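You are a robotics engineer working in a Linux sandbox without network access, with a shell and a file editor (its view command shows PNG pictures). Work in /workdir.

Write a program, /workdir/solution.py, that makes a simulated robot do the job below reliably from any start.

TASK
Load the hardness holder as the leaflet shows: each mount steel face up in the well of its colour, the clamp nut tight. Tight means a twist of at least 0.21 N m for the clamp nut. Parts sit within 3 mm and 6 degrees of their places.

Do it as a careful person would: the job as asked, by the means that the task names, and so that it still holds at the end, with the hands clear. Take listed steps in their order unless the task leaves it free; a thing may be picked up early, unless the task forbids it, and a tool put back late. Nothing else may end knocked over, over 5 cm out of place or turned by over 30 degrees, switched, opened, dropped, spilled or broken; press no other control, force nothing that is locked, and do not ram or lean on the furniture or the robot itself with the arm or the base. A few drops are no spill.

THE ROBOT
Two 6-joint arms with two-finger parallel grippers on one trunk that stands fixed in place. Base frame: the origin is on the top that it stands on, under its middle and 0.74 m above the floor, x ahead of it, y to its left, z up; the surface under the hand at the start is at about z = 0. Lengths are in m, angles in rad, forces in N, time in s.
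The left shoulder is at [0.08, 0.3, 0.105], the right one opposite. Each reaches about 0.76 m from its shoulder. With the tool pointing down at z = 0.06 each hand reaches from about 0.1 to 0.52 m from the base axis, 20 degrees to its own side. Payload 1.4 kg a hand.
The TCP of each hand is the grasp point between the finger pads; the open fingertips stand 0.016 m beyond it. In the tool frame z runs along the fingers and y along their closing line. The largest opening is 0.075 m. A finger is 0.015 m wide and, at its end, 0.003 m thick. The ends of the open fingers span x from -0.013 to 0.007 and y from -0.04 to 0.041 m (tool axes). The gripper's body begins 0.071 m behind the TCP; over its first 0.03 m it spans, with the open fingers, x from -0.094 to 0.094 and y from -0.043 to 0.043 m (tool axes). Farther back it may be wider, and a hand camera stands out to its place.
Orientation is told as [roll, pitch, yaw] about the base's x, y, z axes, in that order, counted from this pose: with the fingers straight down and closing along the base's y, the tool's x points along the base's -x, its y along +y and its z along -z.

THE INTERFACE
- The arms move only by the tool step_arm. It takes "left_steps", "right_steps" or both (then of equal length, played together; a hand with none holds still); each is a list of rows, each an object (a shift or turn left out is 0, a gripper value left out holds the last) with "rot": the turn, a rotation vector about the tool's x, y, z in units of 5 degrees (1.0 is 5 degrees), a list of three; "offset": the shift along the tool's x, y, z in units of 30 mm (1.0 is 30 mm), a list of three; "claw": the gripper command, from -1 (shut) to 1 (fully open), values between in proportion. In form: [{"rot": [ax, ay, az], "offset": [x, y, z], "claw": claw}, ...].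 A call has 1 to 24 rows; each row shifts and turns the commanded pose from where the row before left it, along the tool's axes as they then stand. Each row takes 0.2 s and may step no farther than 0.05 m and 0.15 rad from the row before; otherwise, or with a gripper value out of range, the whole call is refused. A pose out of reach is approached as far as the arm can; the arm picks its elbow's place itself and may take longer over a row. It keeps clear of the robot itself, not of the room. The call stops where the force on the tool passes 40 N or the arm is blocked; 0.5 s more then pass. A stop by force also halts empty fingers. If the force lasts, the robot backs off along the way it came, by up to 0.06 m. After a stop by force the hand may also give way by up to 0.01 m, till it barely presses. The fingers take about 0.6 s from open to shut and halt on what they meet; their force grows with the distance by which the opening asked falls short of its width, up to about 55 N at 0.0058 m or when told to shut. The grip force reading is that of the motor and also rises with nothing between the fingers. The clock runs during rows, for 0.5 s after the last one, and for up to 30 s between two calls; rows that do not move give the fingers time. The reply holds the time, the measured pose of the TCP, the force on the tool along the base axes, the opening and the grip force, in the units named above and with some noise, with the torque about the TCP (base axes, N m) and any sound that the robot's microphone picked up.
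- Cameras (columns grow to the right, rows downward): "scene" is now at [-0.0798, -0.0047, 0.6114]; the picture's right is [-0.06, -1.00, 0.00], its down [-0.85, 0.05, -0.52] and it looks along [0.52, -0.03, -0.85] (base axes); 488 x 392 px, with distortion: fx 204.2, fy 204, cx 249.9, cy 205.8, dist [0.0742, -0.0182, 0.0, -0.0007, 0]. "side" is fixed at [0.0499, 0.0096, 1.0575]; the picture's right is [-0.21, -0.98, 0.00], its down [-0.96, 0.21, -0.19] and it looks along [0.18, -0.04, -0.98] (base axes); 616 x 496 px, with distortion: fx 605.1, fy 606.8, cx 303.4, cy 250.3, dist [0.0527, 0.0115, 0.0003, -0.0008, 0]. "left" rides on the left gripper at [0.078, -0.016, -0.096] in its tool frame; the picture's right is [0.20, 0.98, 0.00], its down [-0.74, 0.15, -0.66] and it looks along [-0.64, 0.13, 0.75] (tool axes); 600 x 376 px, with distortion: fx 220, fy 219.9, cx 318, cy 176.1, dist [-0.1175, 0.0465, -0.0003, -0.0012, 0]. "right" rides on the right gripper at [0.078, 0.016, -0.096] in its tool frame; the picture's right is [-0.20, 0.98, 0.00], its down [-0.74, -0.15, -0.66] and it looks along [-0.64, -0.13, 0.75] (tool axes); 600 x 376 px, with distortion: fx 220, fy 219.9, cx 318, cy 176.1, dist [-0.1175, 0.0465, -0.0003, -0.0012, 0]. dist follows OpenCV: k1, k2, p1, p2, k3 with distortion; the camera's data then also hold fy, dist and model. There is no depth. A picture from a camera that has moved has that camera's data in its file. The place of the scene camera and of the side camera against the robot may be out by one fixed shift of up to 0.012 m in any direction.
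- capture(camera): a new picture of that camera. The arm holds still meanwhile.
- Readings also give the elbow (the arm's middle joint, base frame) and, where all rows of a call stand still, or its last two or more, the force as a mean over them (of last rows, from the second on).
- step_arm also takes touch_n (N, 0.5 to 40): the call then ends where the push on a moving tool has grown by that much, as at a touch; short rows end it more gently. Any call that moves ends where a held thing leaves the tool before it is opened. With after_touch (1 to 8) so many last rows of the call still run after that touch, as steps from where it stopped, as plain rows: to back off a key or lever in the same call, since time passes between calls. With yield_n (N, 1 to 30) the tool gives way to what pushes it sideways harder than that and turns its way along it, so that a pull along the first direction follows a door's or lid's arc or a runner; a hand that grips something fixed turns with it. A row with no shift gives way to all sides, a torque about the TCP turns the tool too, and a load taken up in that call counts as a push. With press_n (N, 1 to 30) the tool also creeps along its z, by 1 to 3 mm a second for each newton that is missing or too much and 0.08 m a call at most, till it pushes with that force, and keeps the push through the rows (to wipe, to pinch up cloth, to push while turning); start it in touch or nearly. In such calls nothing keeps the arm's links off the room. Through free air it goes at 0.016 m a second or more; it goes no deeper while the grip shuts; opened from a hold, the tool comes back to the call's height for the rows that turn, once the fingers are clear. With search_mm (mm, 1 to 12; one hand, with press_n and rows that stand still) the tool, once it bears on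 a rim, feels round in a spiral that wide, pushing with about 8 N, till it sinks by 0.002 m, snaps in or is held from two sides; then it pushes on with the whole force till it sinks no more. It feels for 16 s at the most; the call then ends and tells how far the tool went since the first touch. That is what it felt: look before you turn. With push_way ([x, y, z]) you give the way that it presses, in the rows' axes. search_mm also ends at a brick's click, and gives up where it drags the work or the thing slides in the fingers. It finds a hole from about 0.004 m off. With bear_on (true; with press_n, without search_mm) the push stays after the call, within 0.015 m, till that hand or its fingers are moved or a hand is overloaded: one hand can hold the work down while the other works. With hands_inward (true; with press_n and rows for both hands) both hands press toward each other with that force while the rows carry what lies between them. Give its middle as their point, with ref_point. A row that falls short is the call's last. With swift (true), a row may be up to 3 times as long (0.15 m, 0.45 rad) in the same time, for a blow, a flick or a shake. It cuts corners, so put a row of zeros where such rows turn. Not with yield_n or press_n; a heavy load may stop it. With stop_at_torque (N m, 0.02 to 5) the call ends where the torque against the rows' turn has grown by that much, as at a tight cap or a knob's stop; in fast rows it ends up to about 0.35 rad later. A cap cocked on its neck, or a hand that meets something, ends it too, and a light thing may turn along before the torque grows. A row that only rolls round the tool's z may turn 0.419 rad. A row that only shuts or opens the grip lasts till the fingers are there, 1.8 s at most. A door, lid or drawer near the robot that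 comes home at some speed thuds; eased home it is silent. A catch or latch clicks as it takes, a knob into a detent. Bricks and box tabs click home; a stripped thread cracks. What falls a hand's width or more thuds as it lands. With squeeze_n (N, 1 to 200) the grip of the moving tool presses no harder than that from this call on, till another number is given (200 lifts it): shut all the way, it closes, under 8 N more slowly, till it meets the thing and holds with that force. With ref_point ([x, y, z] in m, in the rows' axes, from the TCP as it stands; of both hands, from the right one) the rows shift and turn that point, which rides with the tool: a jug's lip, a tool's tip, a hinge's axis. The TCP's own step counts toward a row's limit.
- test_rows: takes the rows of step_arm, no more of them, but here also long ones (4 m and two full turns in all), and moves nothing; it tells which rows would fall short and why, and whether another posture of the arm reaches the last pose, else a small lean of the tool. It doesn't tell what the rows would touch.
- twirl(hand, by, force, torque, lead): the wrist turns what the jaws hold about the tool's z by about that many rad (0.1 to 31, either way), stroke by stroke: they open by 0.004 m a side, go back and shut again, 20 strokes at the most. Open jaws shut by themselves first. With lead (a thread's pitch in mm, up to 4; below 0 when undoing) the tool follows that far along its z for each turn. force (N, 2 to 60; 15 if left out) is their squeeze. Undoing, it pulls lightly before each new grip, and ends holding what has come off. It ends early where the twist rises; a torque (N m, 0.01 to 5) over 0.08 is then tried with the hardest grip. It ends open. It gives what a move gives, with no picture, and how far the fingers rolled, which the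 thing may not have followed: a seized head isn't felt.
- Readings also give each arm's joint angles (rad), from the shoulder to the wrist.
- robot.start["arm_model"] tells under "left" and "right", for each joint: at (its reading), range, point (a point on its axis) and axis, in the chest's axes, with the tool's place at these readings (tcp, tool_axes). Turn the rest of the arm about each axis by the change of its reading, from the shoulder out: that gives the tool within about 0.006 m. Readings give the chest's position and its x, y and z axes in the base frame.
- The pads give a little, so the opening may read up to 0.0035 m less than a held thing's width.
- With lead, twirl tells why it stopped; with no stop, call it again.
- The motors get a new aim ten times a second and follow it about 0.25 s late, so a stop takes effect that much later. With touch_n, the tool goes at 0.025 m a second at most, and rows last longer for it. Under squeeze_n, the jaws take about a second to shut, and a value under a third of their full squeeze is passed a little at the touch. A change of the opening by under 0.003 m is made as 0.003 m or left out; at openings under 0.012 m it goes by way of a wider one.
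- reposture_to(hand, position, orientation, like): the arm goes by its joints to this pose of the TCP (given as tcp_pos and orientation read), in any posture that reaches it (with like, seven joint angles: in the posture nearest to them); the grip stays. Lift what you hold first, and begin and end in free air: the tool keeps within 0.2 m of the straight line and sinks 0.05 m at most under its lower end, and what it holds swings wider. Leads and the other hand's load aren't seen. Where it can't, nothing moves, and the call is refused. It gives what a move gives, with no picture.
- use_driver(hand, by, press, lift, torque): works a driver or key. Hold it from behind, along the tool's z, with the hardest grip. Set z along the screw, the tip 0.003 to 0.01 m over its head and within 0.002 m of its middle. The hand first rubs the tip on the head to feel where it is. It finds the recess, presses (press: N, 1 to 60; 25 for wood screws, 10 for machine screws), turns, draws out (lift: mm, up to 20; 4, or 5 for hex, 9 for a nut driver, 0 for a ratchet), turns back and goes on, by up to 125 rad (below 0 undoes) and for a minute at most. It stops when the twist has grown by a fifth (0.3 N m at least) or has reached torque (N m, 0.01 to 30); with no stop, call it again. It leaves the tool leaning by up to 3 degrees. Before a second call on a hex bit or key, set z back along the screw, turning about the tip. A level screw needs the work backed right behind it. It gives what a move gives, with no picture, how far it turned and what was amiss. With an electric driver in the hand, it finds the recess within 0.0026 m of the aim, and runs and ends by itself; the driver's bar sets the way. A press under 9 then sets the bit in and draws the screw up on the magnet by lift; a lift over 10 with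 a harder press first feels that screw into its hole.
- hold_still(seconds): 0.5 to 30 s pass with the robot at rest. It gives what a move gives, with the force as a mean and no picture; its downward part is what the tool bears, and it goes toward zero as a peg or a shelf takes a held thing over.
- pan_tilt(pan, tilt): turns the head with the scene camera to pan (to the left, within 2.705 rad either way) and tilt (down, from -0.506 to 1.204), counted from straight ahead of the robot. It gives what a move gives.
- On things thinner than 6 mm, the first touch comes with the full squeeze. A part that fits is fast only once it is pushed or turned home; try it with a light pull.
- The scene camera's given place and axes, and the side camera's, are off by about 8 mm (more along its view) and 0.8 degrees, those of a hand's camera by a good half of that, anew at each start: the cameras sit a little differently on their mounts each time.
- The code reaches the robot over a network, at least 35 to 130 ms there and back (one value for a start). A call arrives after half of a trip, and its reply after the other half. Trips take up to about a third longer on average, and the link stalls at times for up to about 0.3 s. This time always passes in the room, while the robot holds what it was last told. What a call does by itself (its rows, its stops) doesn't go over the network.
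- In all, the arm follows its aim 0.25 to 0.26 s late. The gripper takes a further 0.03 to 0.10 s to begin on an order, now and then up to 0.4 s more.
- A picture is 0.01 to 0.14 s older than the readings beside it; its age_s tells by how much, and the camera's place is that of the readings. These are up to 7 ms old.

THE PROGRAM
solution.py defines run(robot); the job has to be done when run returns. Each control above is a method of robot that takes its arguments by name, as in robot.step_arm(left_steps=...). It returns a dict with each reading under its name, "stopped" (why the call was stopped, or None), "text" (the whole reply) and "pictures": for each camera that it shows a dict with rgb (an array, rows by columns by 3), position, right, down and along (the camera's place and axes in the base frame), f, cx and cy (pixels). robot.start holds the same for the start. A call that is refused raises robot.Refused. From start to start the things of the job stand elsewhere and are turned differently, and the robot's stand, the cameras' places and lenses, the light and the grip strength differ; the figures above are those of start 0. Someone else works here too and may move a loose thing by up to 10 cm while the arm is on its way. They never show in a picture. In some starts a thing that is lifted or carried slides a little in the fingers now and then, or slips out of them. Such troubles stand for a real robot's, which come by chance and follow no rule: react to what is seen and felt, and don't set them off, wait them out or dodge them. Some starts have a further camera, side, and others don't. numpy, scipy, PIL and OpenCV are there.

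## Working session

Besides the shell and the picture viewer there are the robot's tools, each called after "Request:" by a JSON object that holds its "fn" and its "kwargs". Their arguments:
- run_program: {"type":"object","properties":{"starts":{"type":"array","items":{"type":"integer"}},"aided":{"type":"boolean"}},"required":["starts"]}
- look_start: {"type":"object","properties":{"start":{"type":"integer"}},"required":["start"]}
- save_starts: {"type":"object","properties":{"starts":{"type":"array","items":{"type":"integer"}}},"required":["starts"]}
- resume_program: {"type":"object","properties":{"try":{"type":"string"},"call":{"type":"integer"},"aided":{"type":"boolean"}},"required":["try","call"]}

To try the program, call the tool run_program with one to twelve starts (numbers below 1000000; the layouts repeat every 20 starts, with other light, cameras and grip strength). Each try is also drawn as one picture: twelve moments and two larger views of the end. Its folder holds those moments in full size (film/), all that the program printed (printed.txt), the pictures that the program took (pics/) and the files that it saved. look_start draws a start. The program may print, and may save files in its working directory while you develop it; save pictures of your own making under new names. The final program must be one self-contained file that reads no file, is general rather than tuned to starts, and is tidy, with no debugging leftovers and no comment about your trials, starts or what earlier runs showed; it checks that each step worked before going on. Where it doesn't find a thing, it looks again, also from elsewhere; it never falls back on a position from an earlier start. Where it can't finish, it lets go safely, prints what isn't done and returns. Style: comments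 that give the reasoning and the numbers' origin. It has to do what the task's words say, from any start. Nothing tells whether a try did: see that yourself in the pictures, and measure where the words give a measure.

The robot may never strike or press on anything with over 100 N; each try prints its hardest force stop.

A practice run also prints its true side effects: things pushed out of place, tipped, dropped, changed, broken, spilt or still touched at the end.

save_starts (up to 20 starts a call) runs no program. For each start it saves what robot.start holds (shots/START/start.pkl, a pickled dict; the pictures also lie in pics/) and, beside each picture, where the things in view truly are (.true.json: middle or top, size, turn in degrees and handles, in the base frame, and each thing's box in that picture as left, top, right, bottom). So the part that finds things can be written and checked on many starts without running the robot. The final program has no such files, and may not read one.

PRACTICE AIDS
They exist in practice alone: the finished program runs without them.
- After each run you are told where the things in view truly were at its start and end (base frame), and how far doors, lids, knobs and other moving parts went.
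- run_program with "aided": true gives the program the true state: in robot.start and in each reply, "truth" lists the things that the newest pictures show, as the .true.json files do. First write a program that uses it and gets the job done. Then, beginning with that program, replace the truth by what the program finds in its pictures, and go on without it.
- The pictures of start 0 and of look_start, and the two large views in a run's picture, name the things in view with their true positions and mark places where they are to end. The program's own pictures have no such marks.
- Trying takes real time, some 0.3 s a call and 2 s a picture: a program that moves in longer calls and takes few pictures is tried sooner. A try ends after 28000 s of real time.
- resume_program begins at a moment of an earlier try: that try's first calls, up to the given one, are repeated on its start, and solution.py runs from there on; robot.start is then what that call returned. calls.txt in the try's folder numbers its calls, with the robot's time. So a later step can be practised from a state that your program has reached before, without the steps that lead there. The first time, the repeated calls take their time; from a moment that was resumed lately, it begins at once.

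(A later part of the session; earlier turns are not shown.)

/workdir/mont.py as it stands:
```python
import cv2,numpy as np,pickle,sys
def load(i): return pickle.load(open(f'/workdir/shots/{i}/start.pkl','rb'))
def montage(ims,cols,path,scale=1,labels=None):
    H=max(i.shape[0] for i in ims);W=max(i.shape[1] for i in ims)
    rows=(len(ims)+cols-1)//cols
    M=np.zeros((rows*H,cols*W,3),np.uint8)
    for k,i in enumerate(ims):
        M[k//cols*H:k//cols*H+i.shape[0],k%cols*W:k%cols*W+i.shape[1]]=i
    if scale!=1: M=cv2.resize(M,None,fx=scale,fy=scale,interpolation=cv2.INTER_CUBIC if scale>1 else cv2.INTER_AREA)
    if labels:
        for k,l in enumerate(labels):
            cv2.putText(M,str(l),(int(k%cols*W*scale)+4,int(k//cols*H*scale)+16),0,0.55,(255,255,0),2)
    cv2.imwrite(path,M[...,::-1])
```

View /workdir/v/a.png

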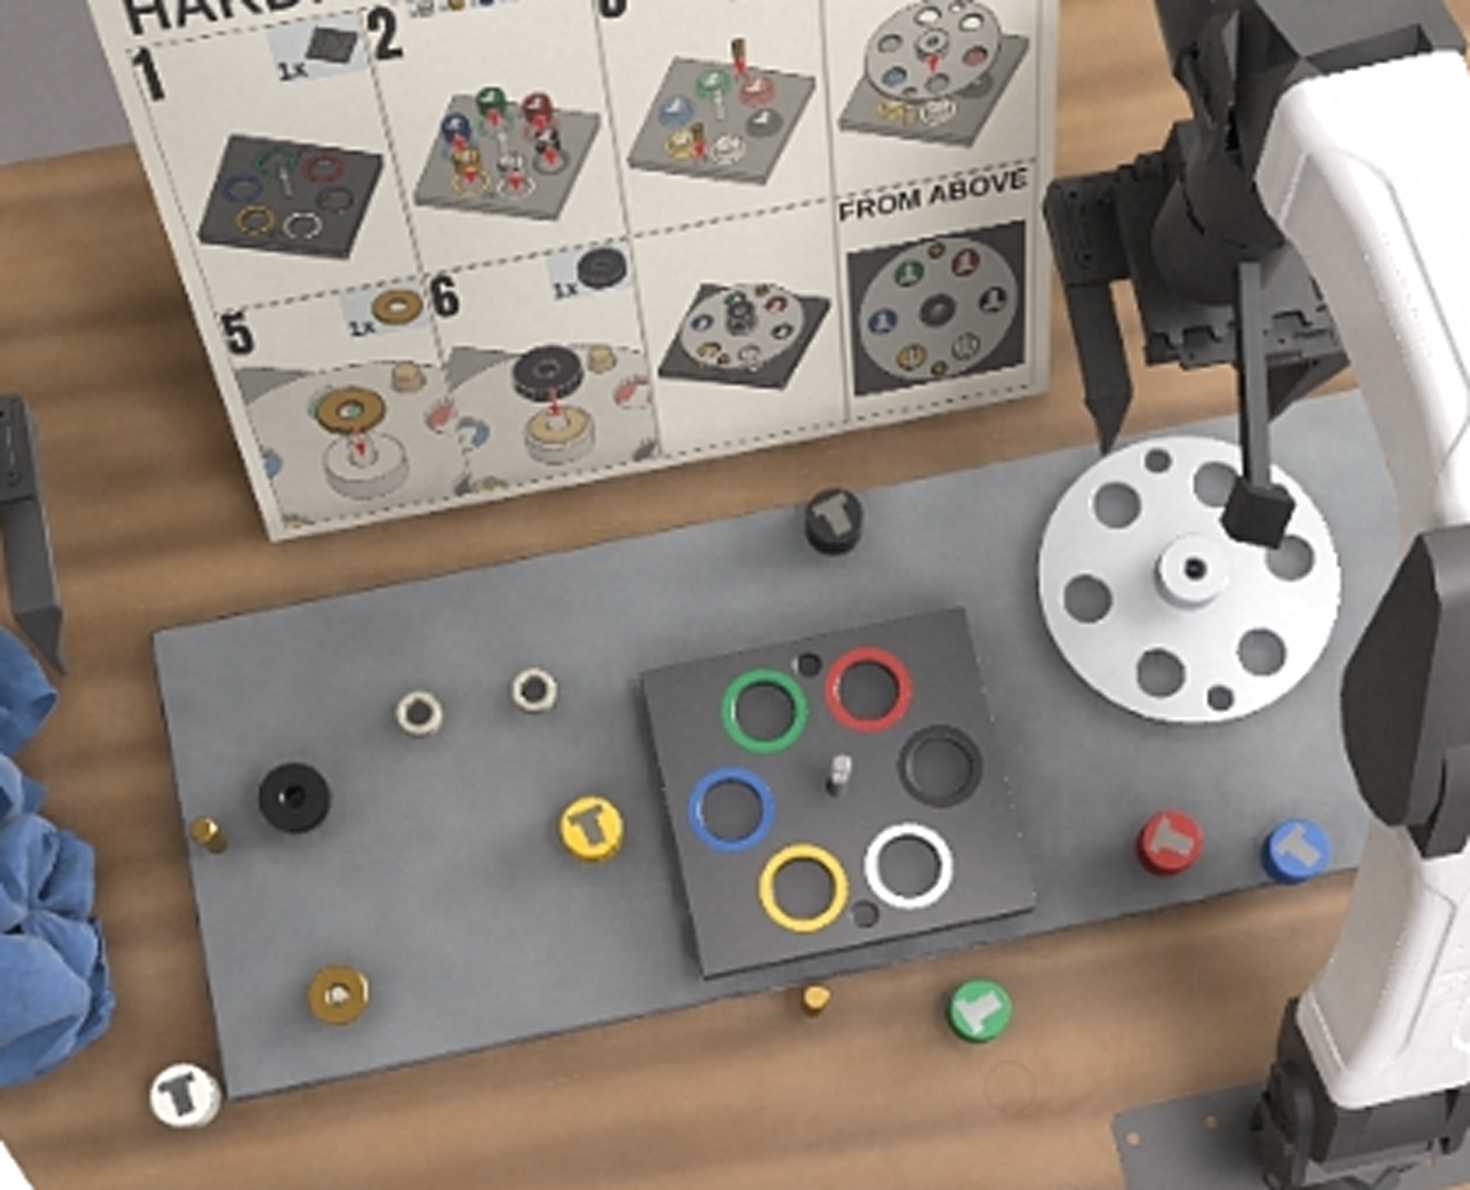

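View /workdir/v/b.png

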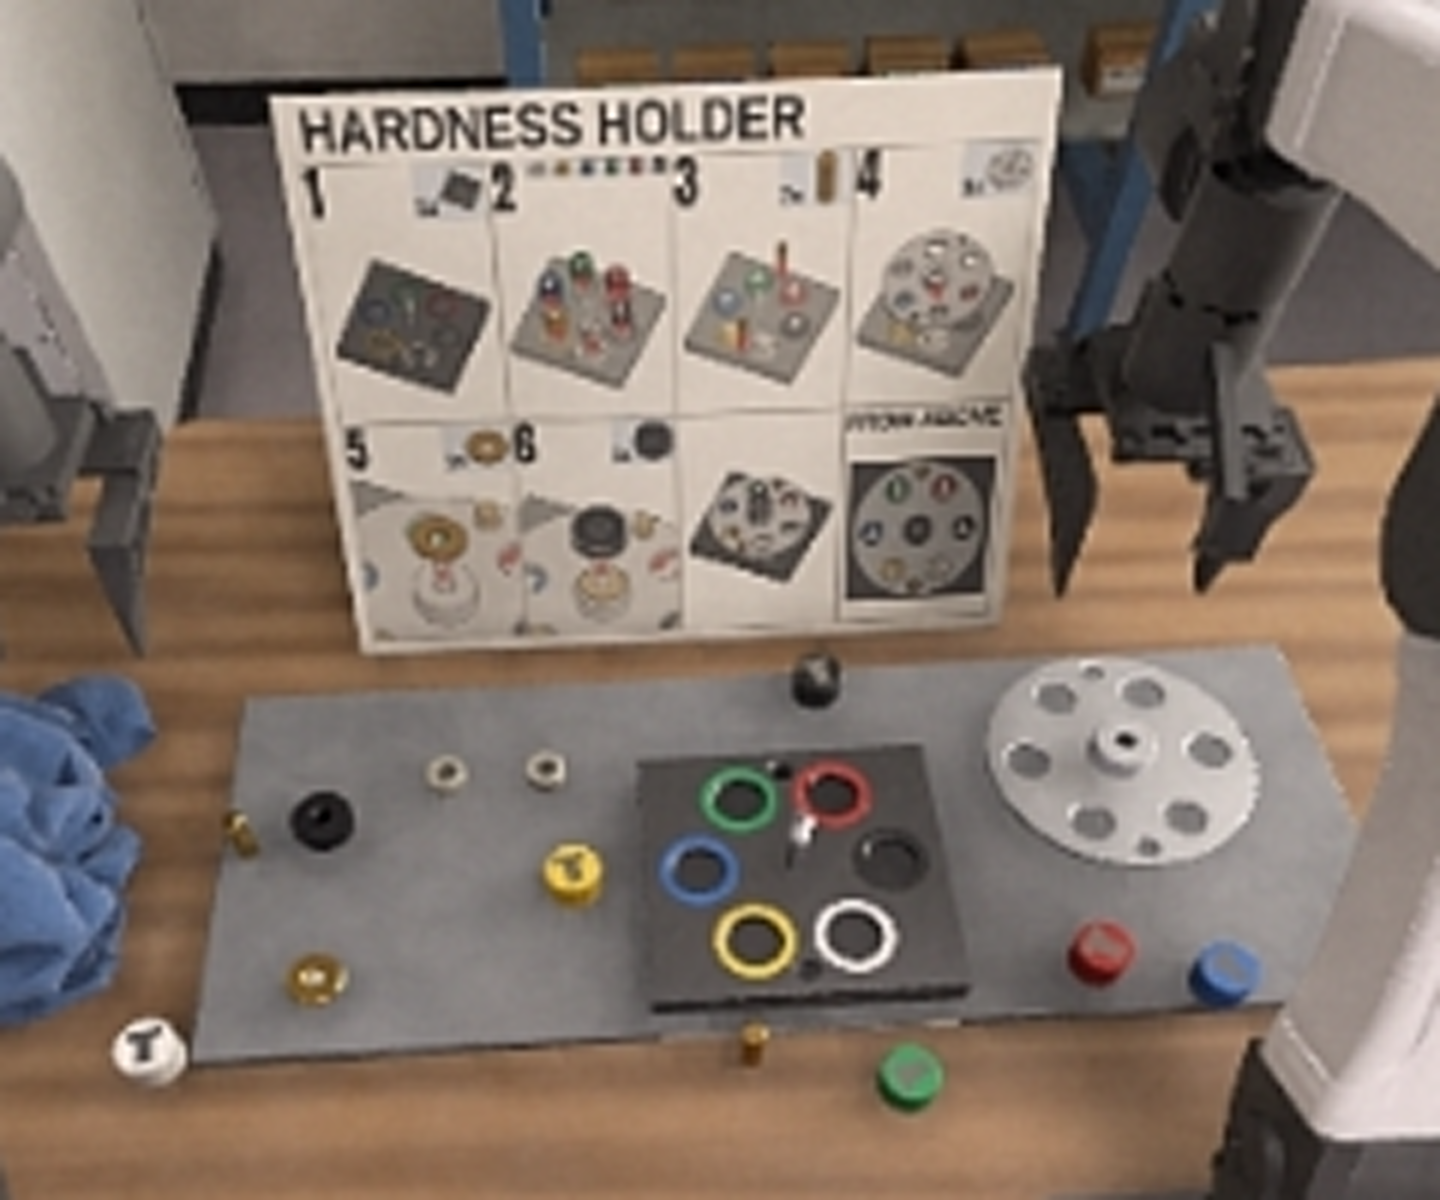

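View /workdir/v/c.png

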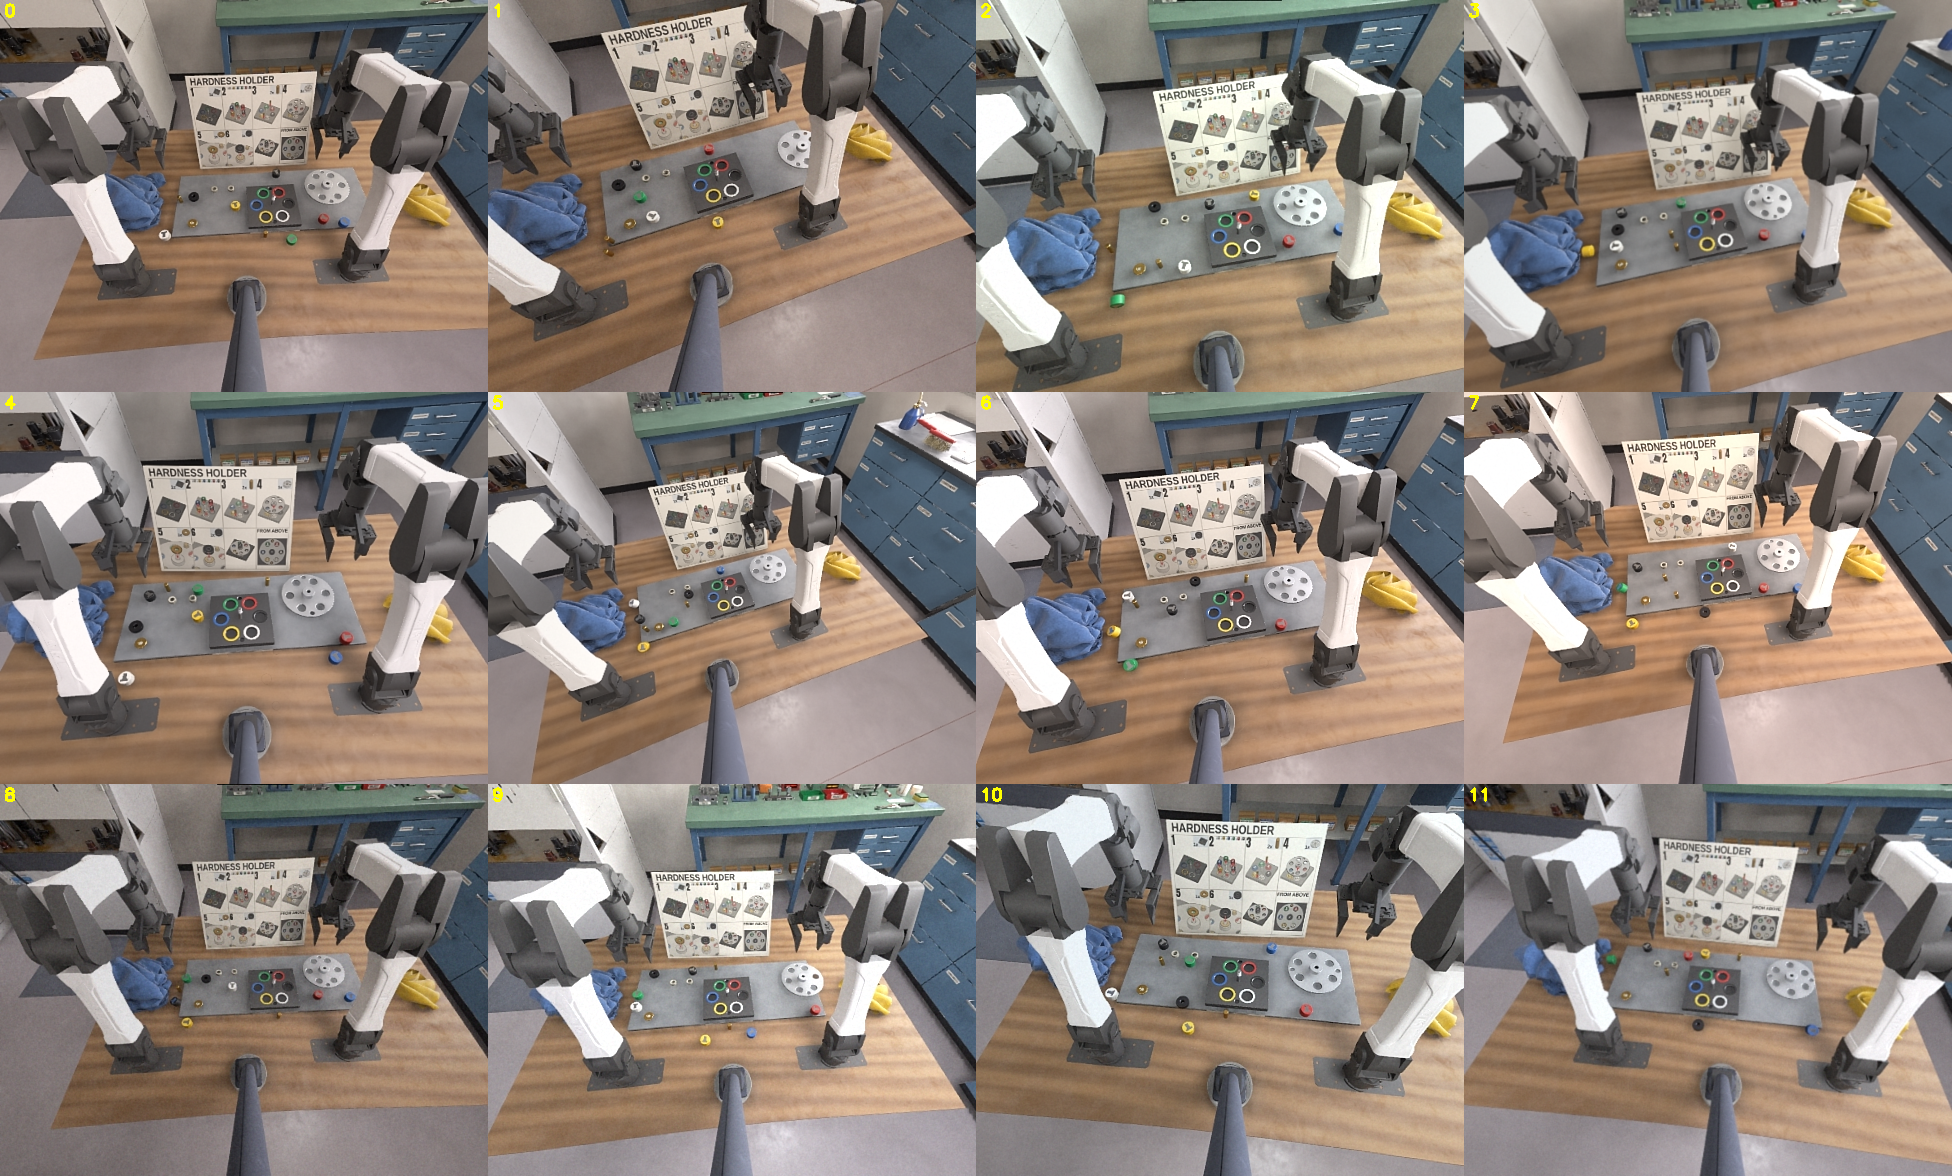

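```bash
cd /workdir; cat >> mont.py <<'E'
import json,glob
def truth(i):
    out={}
    for f in glob.glob(f'/workdir/shots/{i}/pics/*.true.json'):
        for t in json.load(open(f))['things']:
            out[(t['name'],tuple(t['centre']))]=t
    return list(out.values())
E
python3 -c "
from mont import *
for i in range(20):
    print('---',i)
    s=''
    for t in sorted(truth(i),key=lambda t:t['name']):
        if 'yaw' not in t: continue
        c=t['centre']
        s+=f\"{t['name'].split()[-1][:5]}({c[0]*1000:.0f},{c[1]*1000:.0f},{c[2]*1000:.0f} y{t['yaw']:.0f}\"+(f\" T{t['tilt']}\" if t['tilt'] else '')+') '
    print(s)
"
```

```text
--- 0
nut(333,169,18 y-64) washe(230,165,20 y-90) board(315,-100,11 y-90) pin(321,213,27 y22) pin(178,-67,17 y-10) leafl(571,-51,133 y-90) base(280,-100,45 y-90) mount(421,-131,20 y106) mount(219,-259,20 y145) mount(157,-147,10 y-159) mount(202,-320,20 y124) mount(286,25,20 y101) mount(197,249,10 y99) cover(355,-305,20 y-90) 
--- 1
nut(364,178,18 y95) washe(230,165,20 y-90) board(315,-100,11 y-90) pin(198,216,27 y175) pin(168,226,17 y124) leafl(581,-140,133 y-89) base(280,-100,45 y-90) mount(420,120,20 y-92) mount(406,-109,20 y147) mount(303,126,20 y96) mount(150,-326,10 y-62) mount(156,-61,10 y89) mount(229,103,20 y-44) cover(314,-395,20 y-126) 
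--- 2
nut(421,125,18 y-168) washe(230,165,20 y-90) board(315,-100,11 y-90) pin(231,114,27 y30) pin(306,243,17 y84) leafl(573,-144,133 y-86) base(280,-100,45 y-90) mount(401,-37,20 y89) mount(235,-229,20 y-86) mount(162,213,15 y-86 T90) mount(246,-379,20 y-100) mount(408,-177,20 y153) mount(214,53,20 y70) cover(355,-305,20 y-90) 
--- 3
nut(344,175,18 y87) washe(230,165,20 y-90) board(315,-100,11 y-90) pin(244,13,27 y-118) pin(289,23,27 y-88) leafl(579,-160,133 y-92) base(280,-100,45 y-90) mount(404,165,20 y8) mount(230,-245,20 y-23) mount(402,-21,20 y-56) mount(202,-369,20 y158) mount(294,255,15 y-3 T90) mount(287,178,20 y168) cover(355,-305,20 y-90) 
--- 4
nut(280,286,18 y76) washe(230,265,20 y-90) board(315,0,11 y-90) pin(404,-88,27 y-81) pin(405,216,27 y178) leafl(572,34,133 y-95) base(280,0,45 y-90) mount(382,266,20 y-40) mount(202,-274,20 y180) mount(394,125,20 y-171) mount(155,-235,10 y110) mount(299,121,20 y36) mount(143,286,10 y-87) cover(355,-205,20 y-90) 
--- 5
nut(329,40,18 y-94) washe(230,165,20 y-90) board(315,-100,11 y-90) pin(233,204,27 y49) pin(283,54,27 y13) leafl(571,-149,133 y-92) base(280,-100,45 y-90) mount(282,224,20 y28) mount(174,-377,10 y147) mount(231,113,20 y95) mount(404,-109,20 y78) mount(178,220,15 y-100 T26) mount(359,242,15 y-16 T27) cover(355,-305,20 y-90) 
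--- 6
nut(418,-5,18 y176) washe(230,165,20 y-90) board(315,-100,11 y-90) pin(359,182,27 y-8) pin(391,-172,27 y64) leafl(566,-56,133 y-90) base(280,-100,45 y-90) mount(321,76,20 y-17) mount(208,-231,20 y-3) mount(174,192,15 y-67 T22) mount(156,-330,10 y-105) mount(283,244,15 y-74 T24) mount(396,208,20 y3) cover(355,-305,20 y-90) 
--- 7
nut(161,-21,8 y-72) washe(230,165,20 y-90) board(315,-100,11 y-90) pin(304,96,27 y117) pin(230,63,27 y-117) leafl(582,-58,133 y-92) base(280,-100,45 y-90) mount(367,191,20 y-41) mount(213,-229,20 y-28) mount(293,243,15 y32 T24) mount(193,-342,20 y-13) mount(159,207,10 y-62) mount(404,-160,20 y155) cover(348,-323,20 y-84) 
--- 8
nut(335,145,18 y51) washe(230,165,20 y-90) board(315,-100,11 y-90) pin(297,242,17 y-86) pin(173,-110,17 y100) leafl(596,-50,133 y-90) base(280,-100,45 y-90) mount(246,246,14 y-148 T22) mount(244,-257,20 y156) mount(339,218,20 y165) mount(230,-363,20 y83) mount(166,197,10 y-4) mount(294,46,20 y88) cover(355,-305,20 y-90) 
--- 9
nut(408,273,18 y-52) washe(230,265,20 y-90) board(315,0,11 y-90) pin(171,0,17 y-140) pin(421,39,27 y170) leafl(586,21,133 y-93) base(280,0,45 y-90) mount(412,130,20 y4) mount(206,-294,20 y162) mount(316,315,20 y81) mount(146,-69,10 y34) mount(134,79,10 y-100) mount(268,311,20 y91) cover(345,-287,20 y96) 
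--- 10
nut(201,146,18 y5) washe(230,265,20 y-90) board(315,0,11 y-90) pin(179,26,17 y153) pin(326,230,27 y149) leafl(564,12,133 y-86) base(280,0,45 y-90) mount(395,242,20 y58) mount(210,-186,20 y-86) mount(338,149,20 y159) mount(414,-94,20 y-124) mount(133,120,10 y-50) mount(212,346,10 y-10) cover(349,-222,20 y-177) 
--- 11
nut(159,80,8 y135) washe(230,315,20 y-90) board(315,50,11 y-90) pin(416,-27,27 y178) pin(327,207,27 y-169) leafl(596,45,133 y-91) base(280,50,45 y-90) mount(429,300,20 y-126) mount(407,150,20 y99) mount(366,409,15 y-173 T90) mount(178,-246,15 y-9 T26) mount(422,92,20 y-14) mount(227,389,16 y151 T33) cover(355,-199,20 y178) 
--- 12
nut(131,146,13 y37 T38) washe(180,265,20 y-90) board(265,0,11 y-90) pin(291,281,27 y31) pin(354,23,27 y140) leafl(545,-47,133 y-88) base(230,0,45 y-90) mount(360,83,20 y-102) mount(160,-180,20 y-13) mount(251,201,20 y162) mount(196,-281,20 y172) mount(264,339,16 y152 T33) mount(162,324,20 y-57) cover(305,-205,20 y-90) 
--- 13
nut(317,249,18 y61) washe(230,265,20 y-90) board(315,0,11 y-90) pin(295,173,27 y72) pin(342,311,27 y85) leafl(588,10,133 y-93) base(280,0,45 y-90) mount(169,90,10 y-15) mount(174,-265,15 y46 T22) mount(420,257,20 y-138) mount(250,-118,20 y62) mount(415,159,20 y-7) mount(202,327,20 y-68) cover(351,-242,20 y-172) 
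--- 14
nut(390,158,18 y-60) washe(230,265,20 y-90) board(315,0,11 y-90) pin(259,307,27 y-117) pin(329,210,27 y59) leafl(594,-22,133 y-90) base(280,0,45 y-90) mount(402,213,20 y165) mount(153,62,10 y-63) mount(330,127,20 y-92) mount(136,-242,10 y27) mount(399,-94,20 y21) mount(227,140,20 y-80) cover(282,-293,20 y146) 
--- 15
nut(165,-12,8 y-96) washe(230,265,20 y-90) board(315,0,11 y-90) pin(330,338,17 y148) pin(398,243,27 y-157) leafl(589,-60,133 y-91) base(280,0,45 y-90) mount(395,180,20 y-176) mount(416,8,20 y161) mount(133,69,10 y180) mount(137,-68,10 y-139) mount(194,345,10 y-151) mount(299,296,20 y-51) cover(333,-282,20 y-22) 
--- 16
nut(414,162,18 y-34) washe(230,215,20 y-90) board(315,-50,11 y-90) pin(171,66,17 y-39) pin(212,107,27 y-63) leafl(574,-50,133 y-88) base(280,-50,45 y-90) mount(307,306,15 y6 T90) mount(133,-126,10 y-130) mount(412,77,20 y-89) mount(162,-69,10 y-173) mount(313,214,20 y176) mount(274,105,20 y-98) cover(355,-255,20 y-90) 
--- 17
nut(368,321,18 y27) washe(230,265,20 y-90) board(315,0,11 y-90) pin(234,321,27 y-179) pin(218,143,27 y81) leafl(593,-48,133 y-90) base(280,0,45 y-90) mount(408,226,20 y104) mount(168,-247,10 y-38) mount(285,200,20 y159) mount(160,38,10 y-118) mount(405,165,20 y-106) mount(173,283,10 y-156) cover(326,-283,20 y-128) 
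--- 18
nut(277,34,18 y-98) washe(230,165,20 y-90) board(315,-100,11 y-90) pin(204,253,17 y120) pin(286,201,27 y6) leafl(562,-98,133 y-89) base(280,-100,45 y-90) mount(351,201,20 y96) mount(227,-389,20 y37) mount(414,-47,20 y138) mount(244,-331,20 y-72) mount(320,112,20 y162) mount(404,75,20 y-89) cover(355,-305,20 y-90) 
--- 19
nut(390,19,18 y-83) washe(230,165,20 y-90) board(315,-100,11 y-90) pin(181,239,17 y-37) pin(350,222,27 y-176) leafl(556,-101,133 y-90) base(280,-100,45 y-90) mount(379,180,20 y0) mount(155,4,10 y-148) mount(295,193,20 y43) mount(207,-273,20 y54) mount(375,130,20 y-171) mount(311,71,20 y169) cover(355,-305,20 y-90) 
```

```bash
cd /workdir; cat >> mont.py <<'E'
def proj(p,P):
    P=np.asarray(P,float).reshape(-1,3)-p['position']
    x=P@p['right'];y=P@p['down'];z=P@p['along']
    x=x/z;y=y/z;k1,k2,p1,p2,k3=p['dist'];r2=x*x+y*y
    f=1+k1*r2+k2*r2*r2+k3*r2**3
    xd=x*f+2*p1*x*y+p2*(r2+2*x*x);yd=y*f+p1*(r2+2*y*y)+2*p2*x*y
    return np.stack([p['f']*xd+p['cx'],p['fy']*yd+p['cy']],1)
def ortho(p,x0=0.05,x1=0.5,y0=-0.5,y1=0.36,z=0.02,res=0.001):
    X,Y=np.meshgrid(np.arange(x1,x0,-res),np.arange(y1,y0,-res),indexing='ij')
    uv=proj(p,np.stack([X.ravel(),Y.ravel(),np.full(X.size,z)],1)).astype(np.float32).reshape(X.shape+(2,))
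    return cv2.remap(p['rgb'],uv[...,0],uv[...,1],cv2.INTER_CUBIC)
E
python3 -c "
from mont import *
montage([ortho(load(i)['pictures']['side'],res=0.0013) for i in range(10)],3,'v/a.png',1,list(range(10)))
montage([ortho(load(i)['pictures']['side'],res=0.0013) for i in range(10,20)],3,'v/b.png',1,list(range(10,20)))
"
```

```text
(no output)
```

View /workdir/v/a.png

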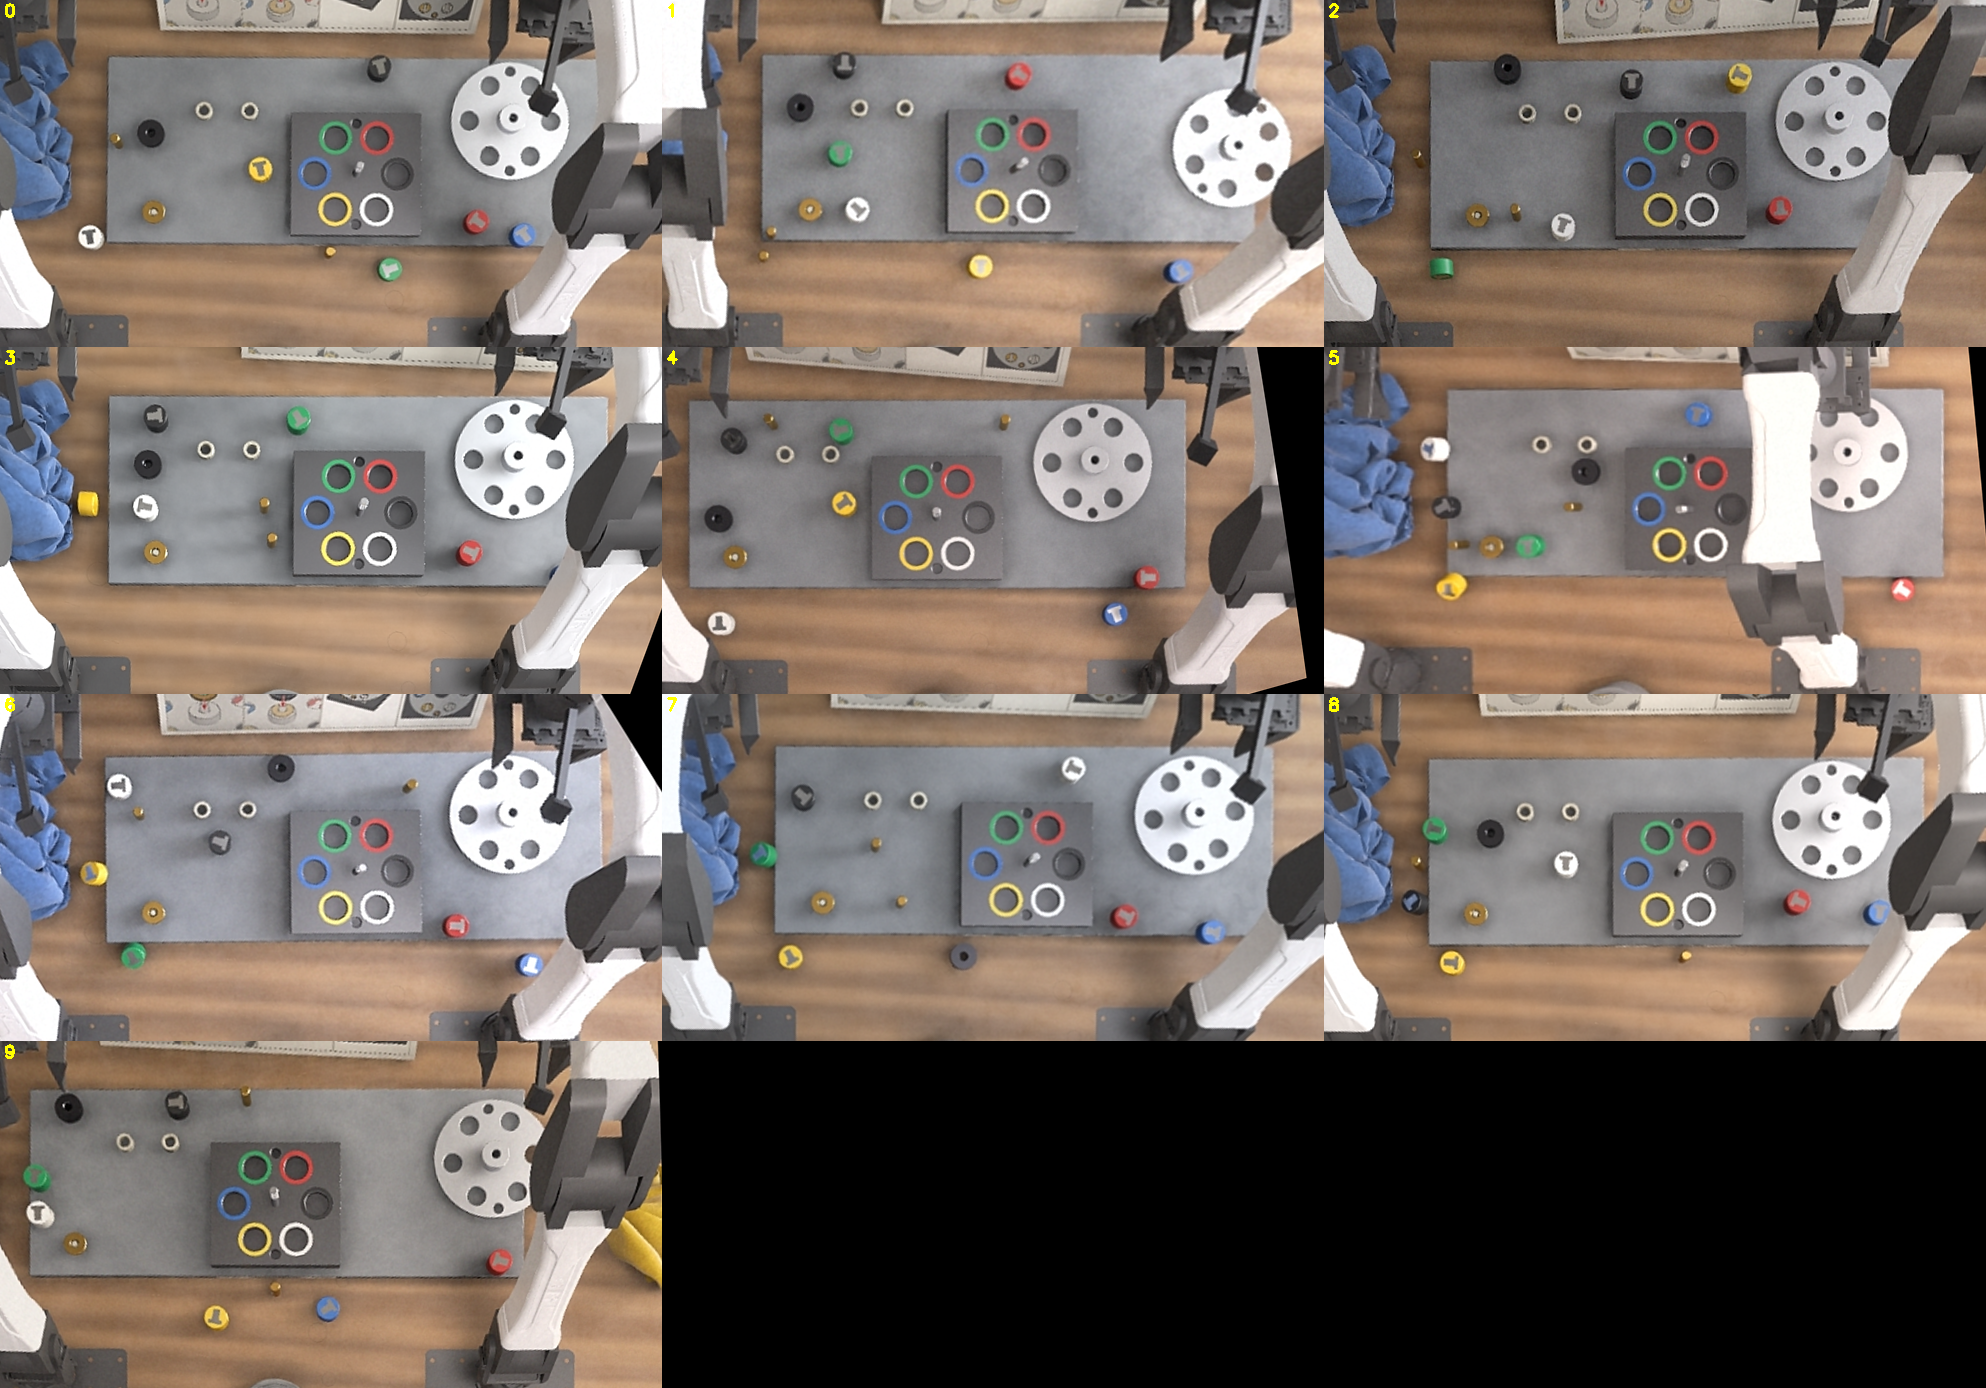

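View /workdir/v/b.png

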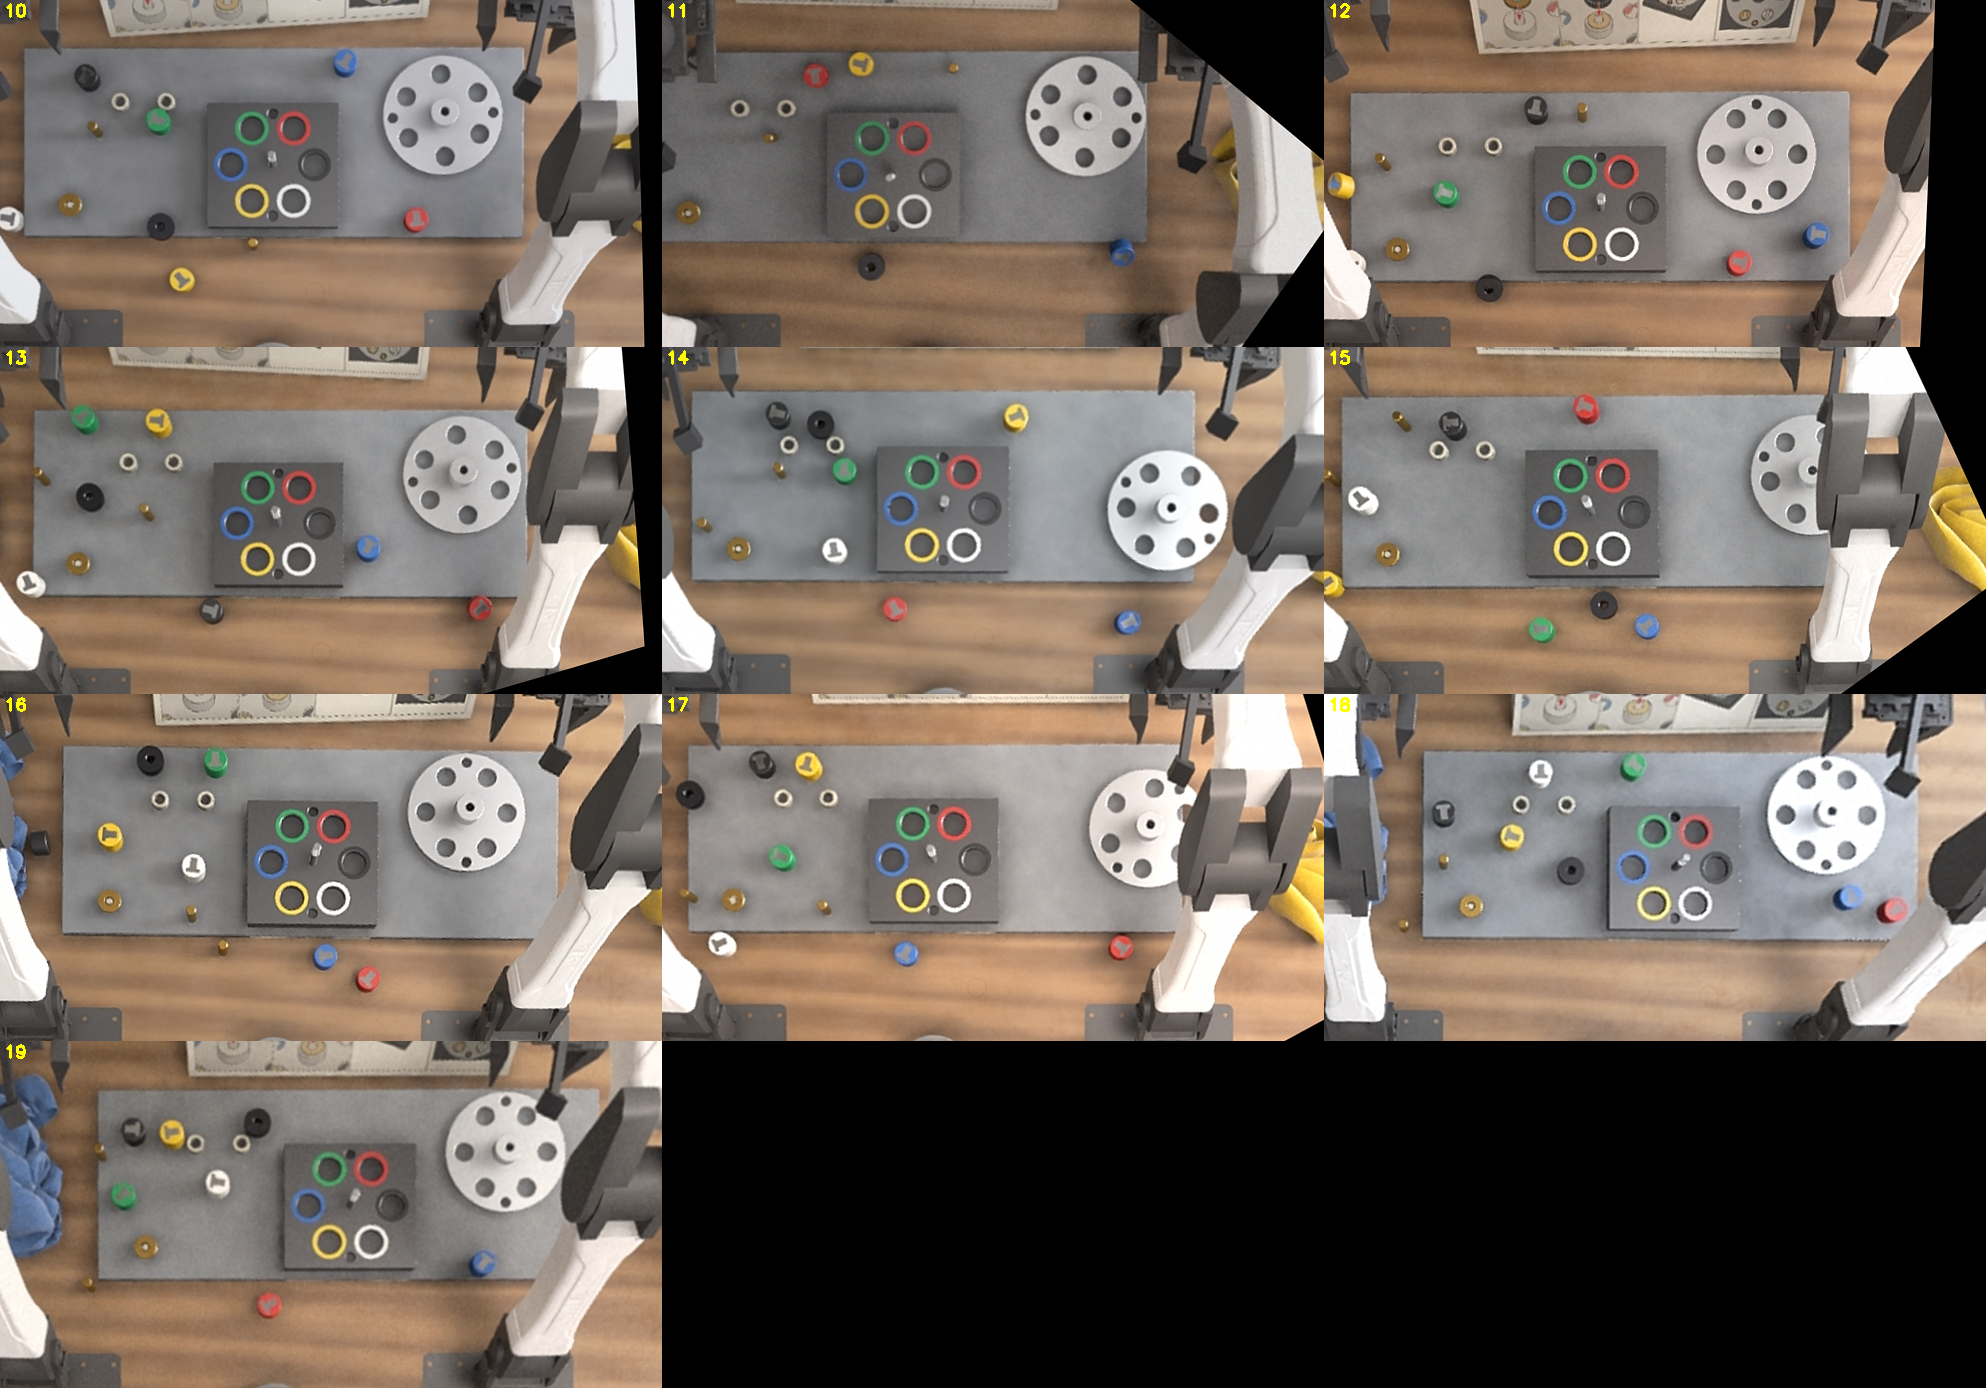

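```bash
cd /workdir; cat > solution.py <<'E'
import numpy as np, pickle, time, os
from scipy.spatial.transform import Rotation as Rot
R0=np.diag([-1.,1,-1])
def rpy(o): return Rot.from_euler('xyz',o).as_matrix()@R0
LOG=[]
class Arm:
    def __init__(s,robot,h):
        s.r=robot;s.h=h
        s.p=np.array(robot.start[h+'_tcp_pos']);s.R=rpy(robot.start[h+'_orientation'])
    def rows(s,p,R,step=0.03,claw=None):
        rv=Rot.from_matrix(s.R.T@R).as_rotvec()
        n=max(1,int(np.ceil(max(np.linalg.norm(p-s.p)/step,np.linalg.norm(rv)/0.12))))
        rows=[];Rc=s.R
        for i in range(n):
            r={'offset':list(Rc.T@(p-s.p)/n/0.03),'rot':list(rv/n/np.radians(5))}
            if claw is not None:r['claw']=claw
            rows.append(r);Rc=Rc@Rot.from_rotvec(rv/n).as_matrix()
        return rows
    def go(s,p,o,step=0.03,claw=None,**k):
        p=np.array(p,float);R=rpy(np.radians(o))
        rows=s.rows(p,R,step,claw)
        t=time.time()
        r=s.r.step_arm(**{s.h+'_steps':rows},**k)
        s.p,s.R=p,R
        print(s.h,p,o,'err',np.round((np.array(r[s.h+'_tcp_pos'])-p)*1000,1),np.round(np.degrees(r[s.h+'_orientation'])-o,2),r[s.h+'_contact_force'],r['stopped'],r['clock'],list(r.get('pictures',{})),round(time.time()-t,2))
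        LOG.append(('go',s.h,p,R,r))
        return r
def cap(robot,c):
    t=time.time();r=robot.capture(camera=c);LOG.append(('cap',c,r));print('cap',c,round(time.time()-t,2),r.get('clock'));return r
def run(robot):
    print(os.getcwd(),[a for a in dir(robot) if not a.startswith('_')])
    L=Arm(robot,'left');R=Arm(robot,'right')
    r=R.go([0.33,-0.25,0.15],[0,0,20]);print(r['text']);print(r.keys())
    r=cap(robot,'right');print(r['text']);print(r.keys()); print(r.get('truth'))
    R.go([0.30,-0.10,0.15],[0,0,40]);cap(robot,'right')
    R.go([0.30,-0.10,0.11],[0,0,40]);cap(robot,'right')
    R.go([0.30,-0.10,0.11],[0,0,0]);cap(robot,'right')
    R.go([0.32,-0.10,0.11],[0,10,0]);cap(robot,'right')
    R.go([0.26,-0.12,0.07],[0,0,40]);
    cap(robot,'right')
    R.go([0.26,-0.12,0.15],[0,0,40]);
    R.go([0.44,-0.12,0.15],[0,-15,0]);cap(robot,'right')
    R.go([0.47,-0.20,0.15],[0,-15,0]);cap(robot,'right')
    R.go([0.47,-0.07,0.22],[0,-25,0]);cap(robot,'right')
    R.go([0.37,-0.3,0.13],[0,0,0]);cap(robot,'right')
    R.go([0.36,-0.3,0.07],[0,0,0]);cap(robot,'right')
    R.go([0.36,-0.3,0.13],[0,0,0],claw=-1);cap(robot,'right')
    for i in range(8): R.go([0.36+0.001*(i+1),-0.3,0.13],[0,0,0])
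    for i in range(8): R.go([0.368-0.001*(i+1),-0.3,0.13],[0,0,0])
    for i in range(8): R.go([0.36,-0.3+0.001*(i+1),0.13],[0,0,0])
    for i in range(8): R.go([0.36,-0.292-0.001*(i+1),0.13],[0,0,0])
    L.go([0.33,0.2,0.15],[0,0,-20]);cap(robot,'left')
    L.go([0.33,0.16,0.07],[0,0,-20]);cap(robot,'left')
    L.go([0.25,0.16,0.06],[0,0,-20]);cap(robot,'left')
    L.go([0.25,0.16,0.06],[0,-20,-20]);cap(robot,'left')
    L.go([0.25,0.16,0.15],[0,0,-20]);cap(robot,'scene')
    pickle.dump(LOG,open('log.pkl','wb'))
E
```

```text
(no output)
```

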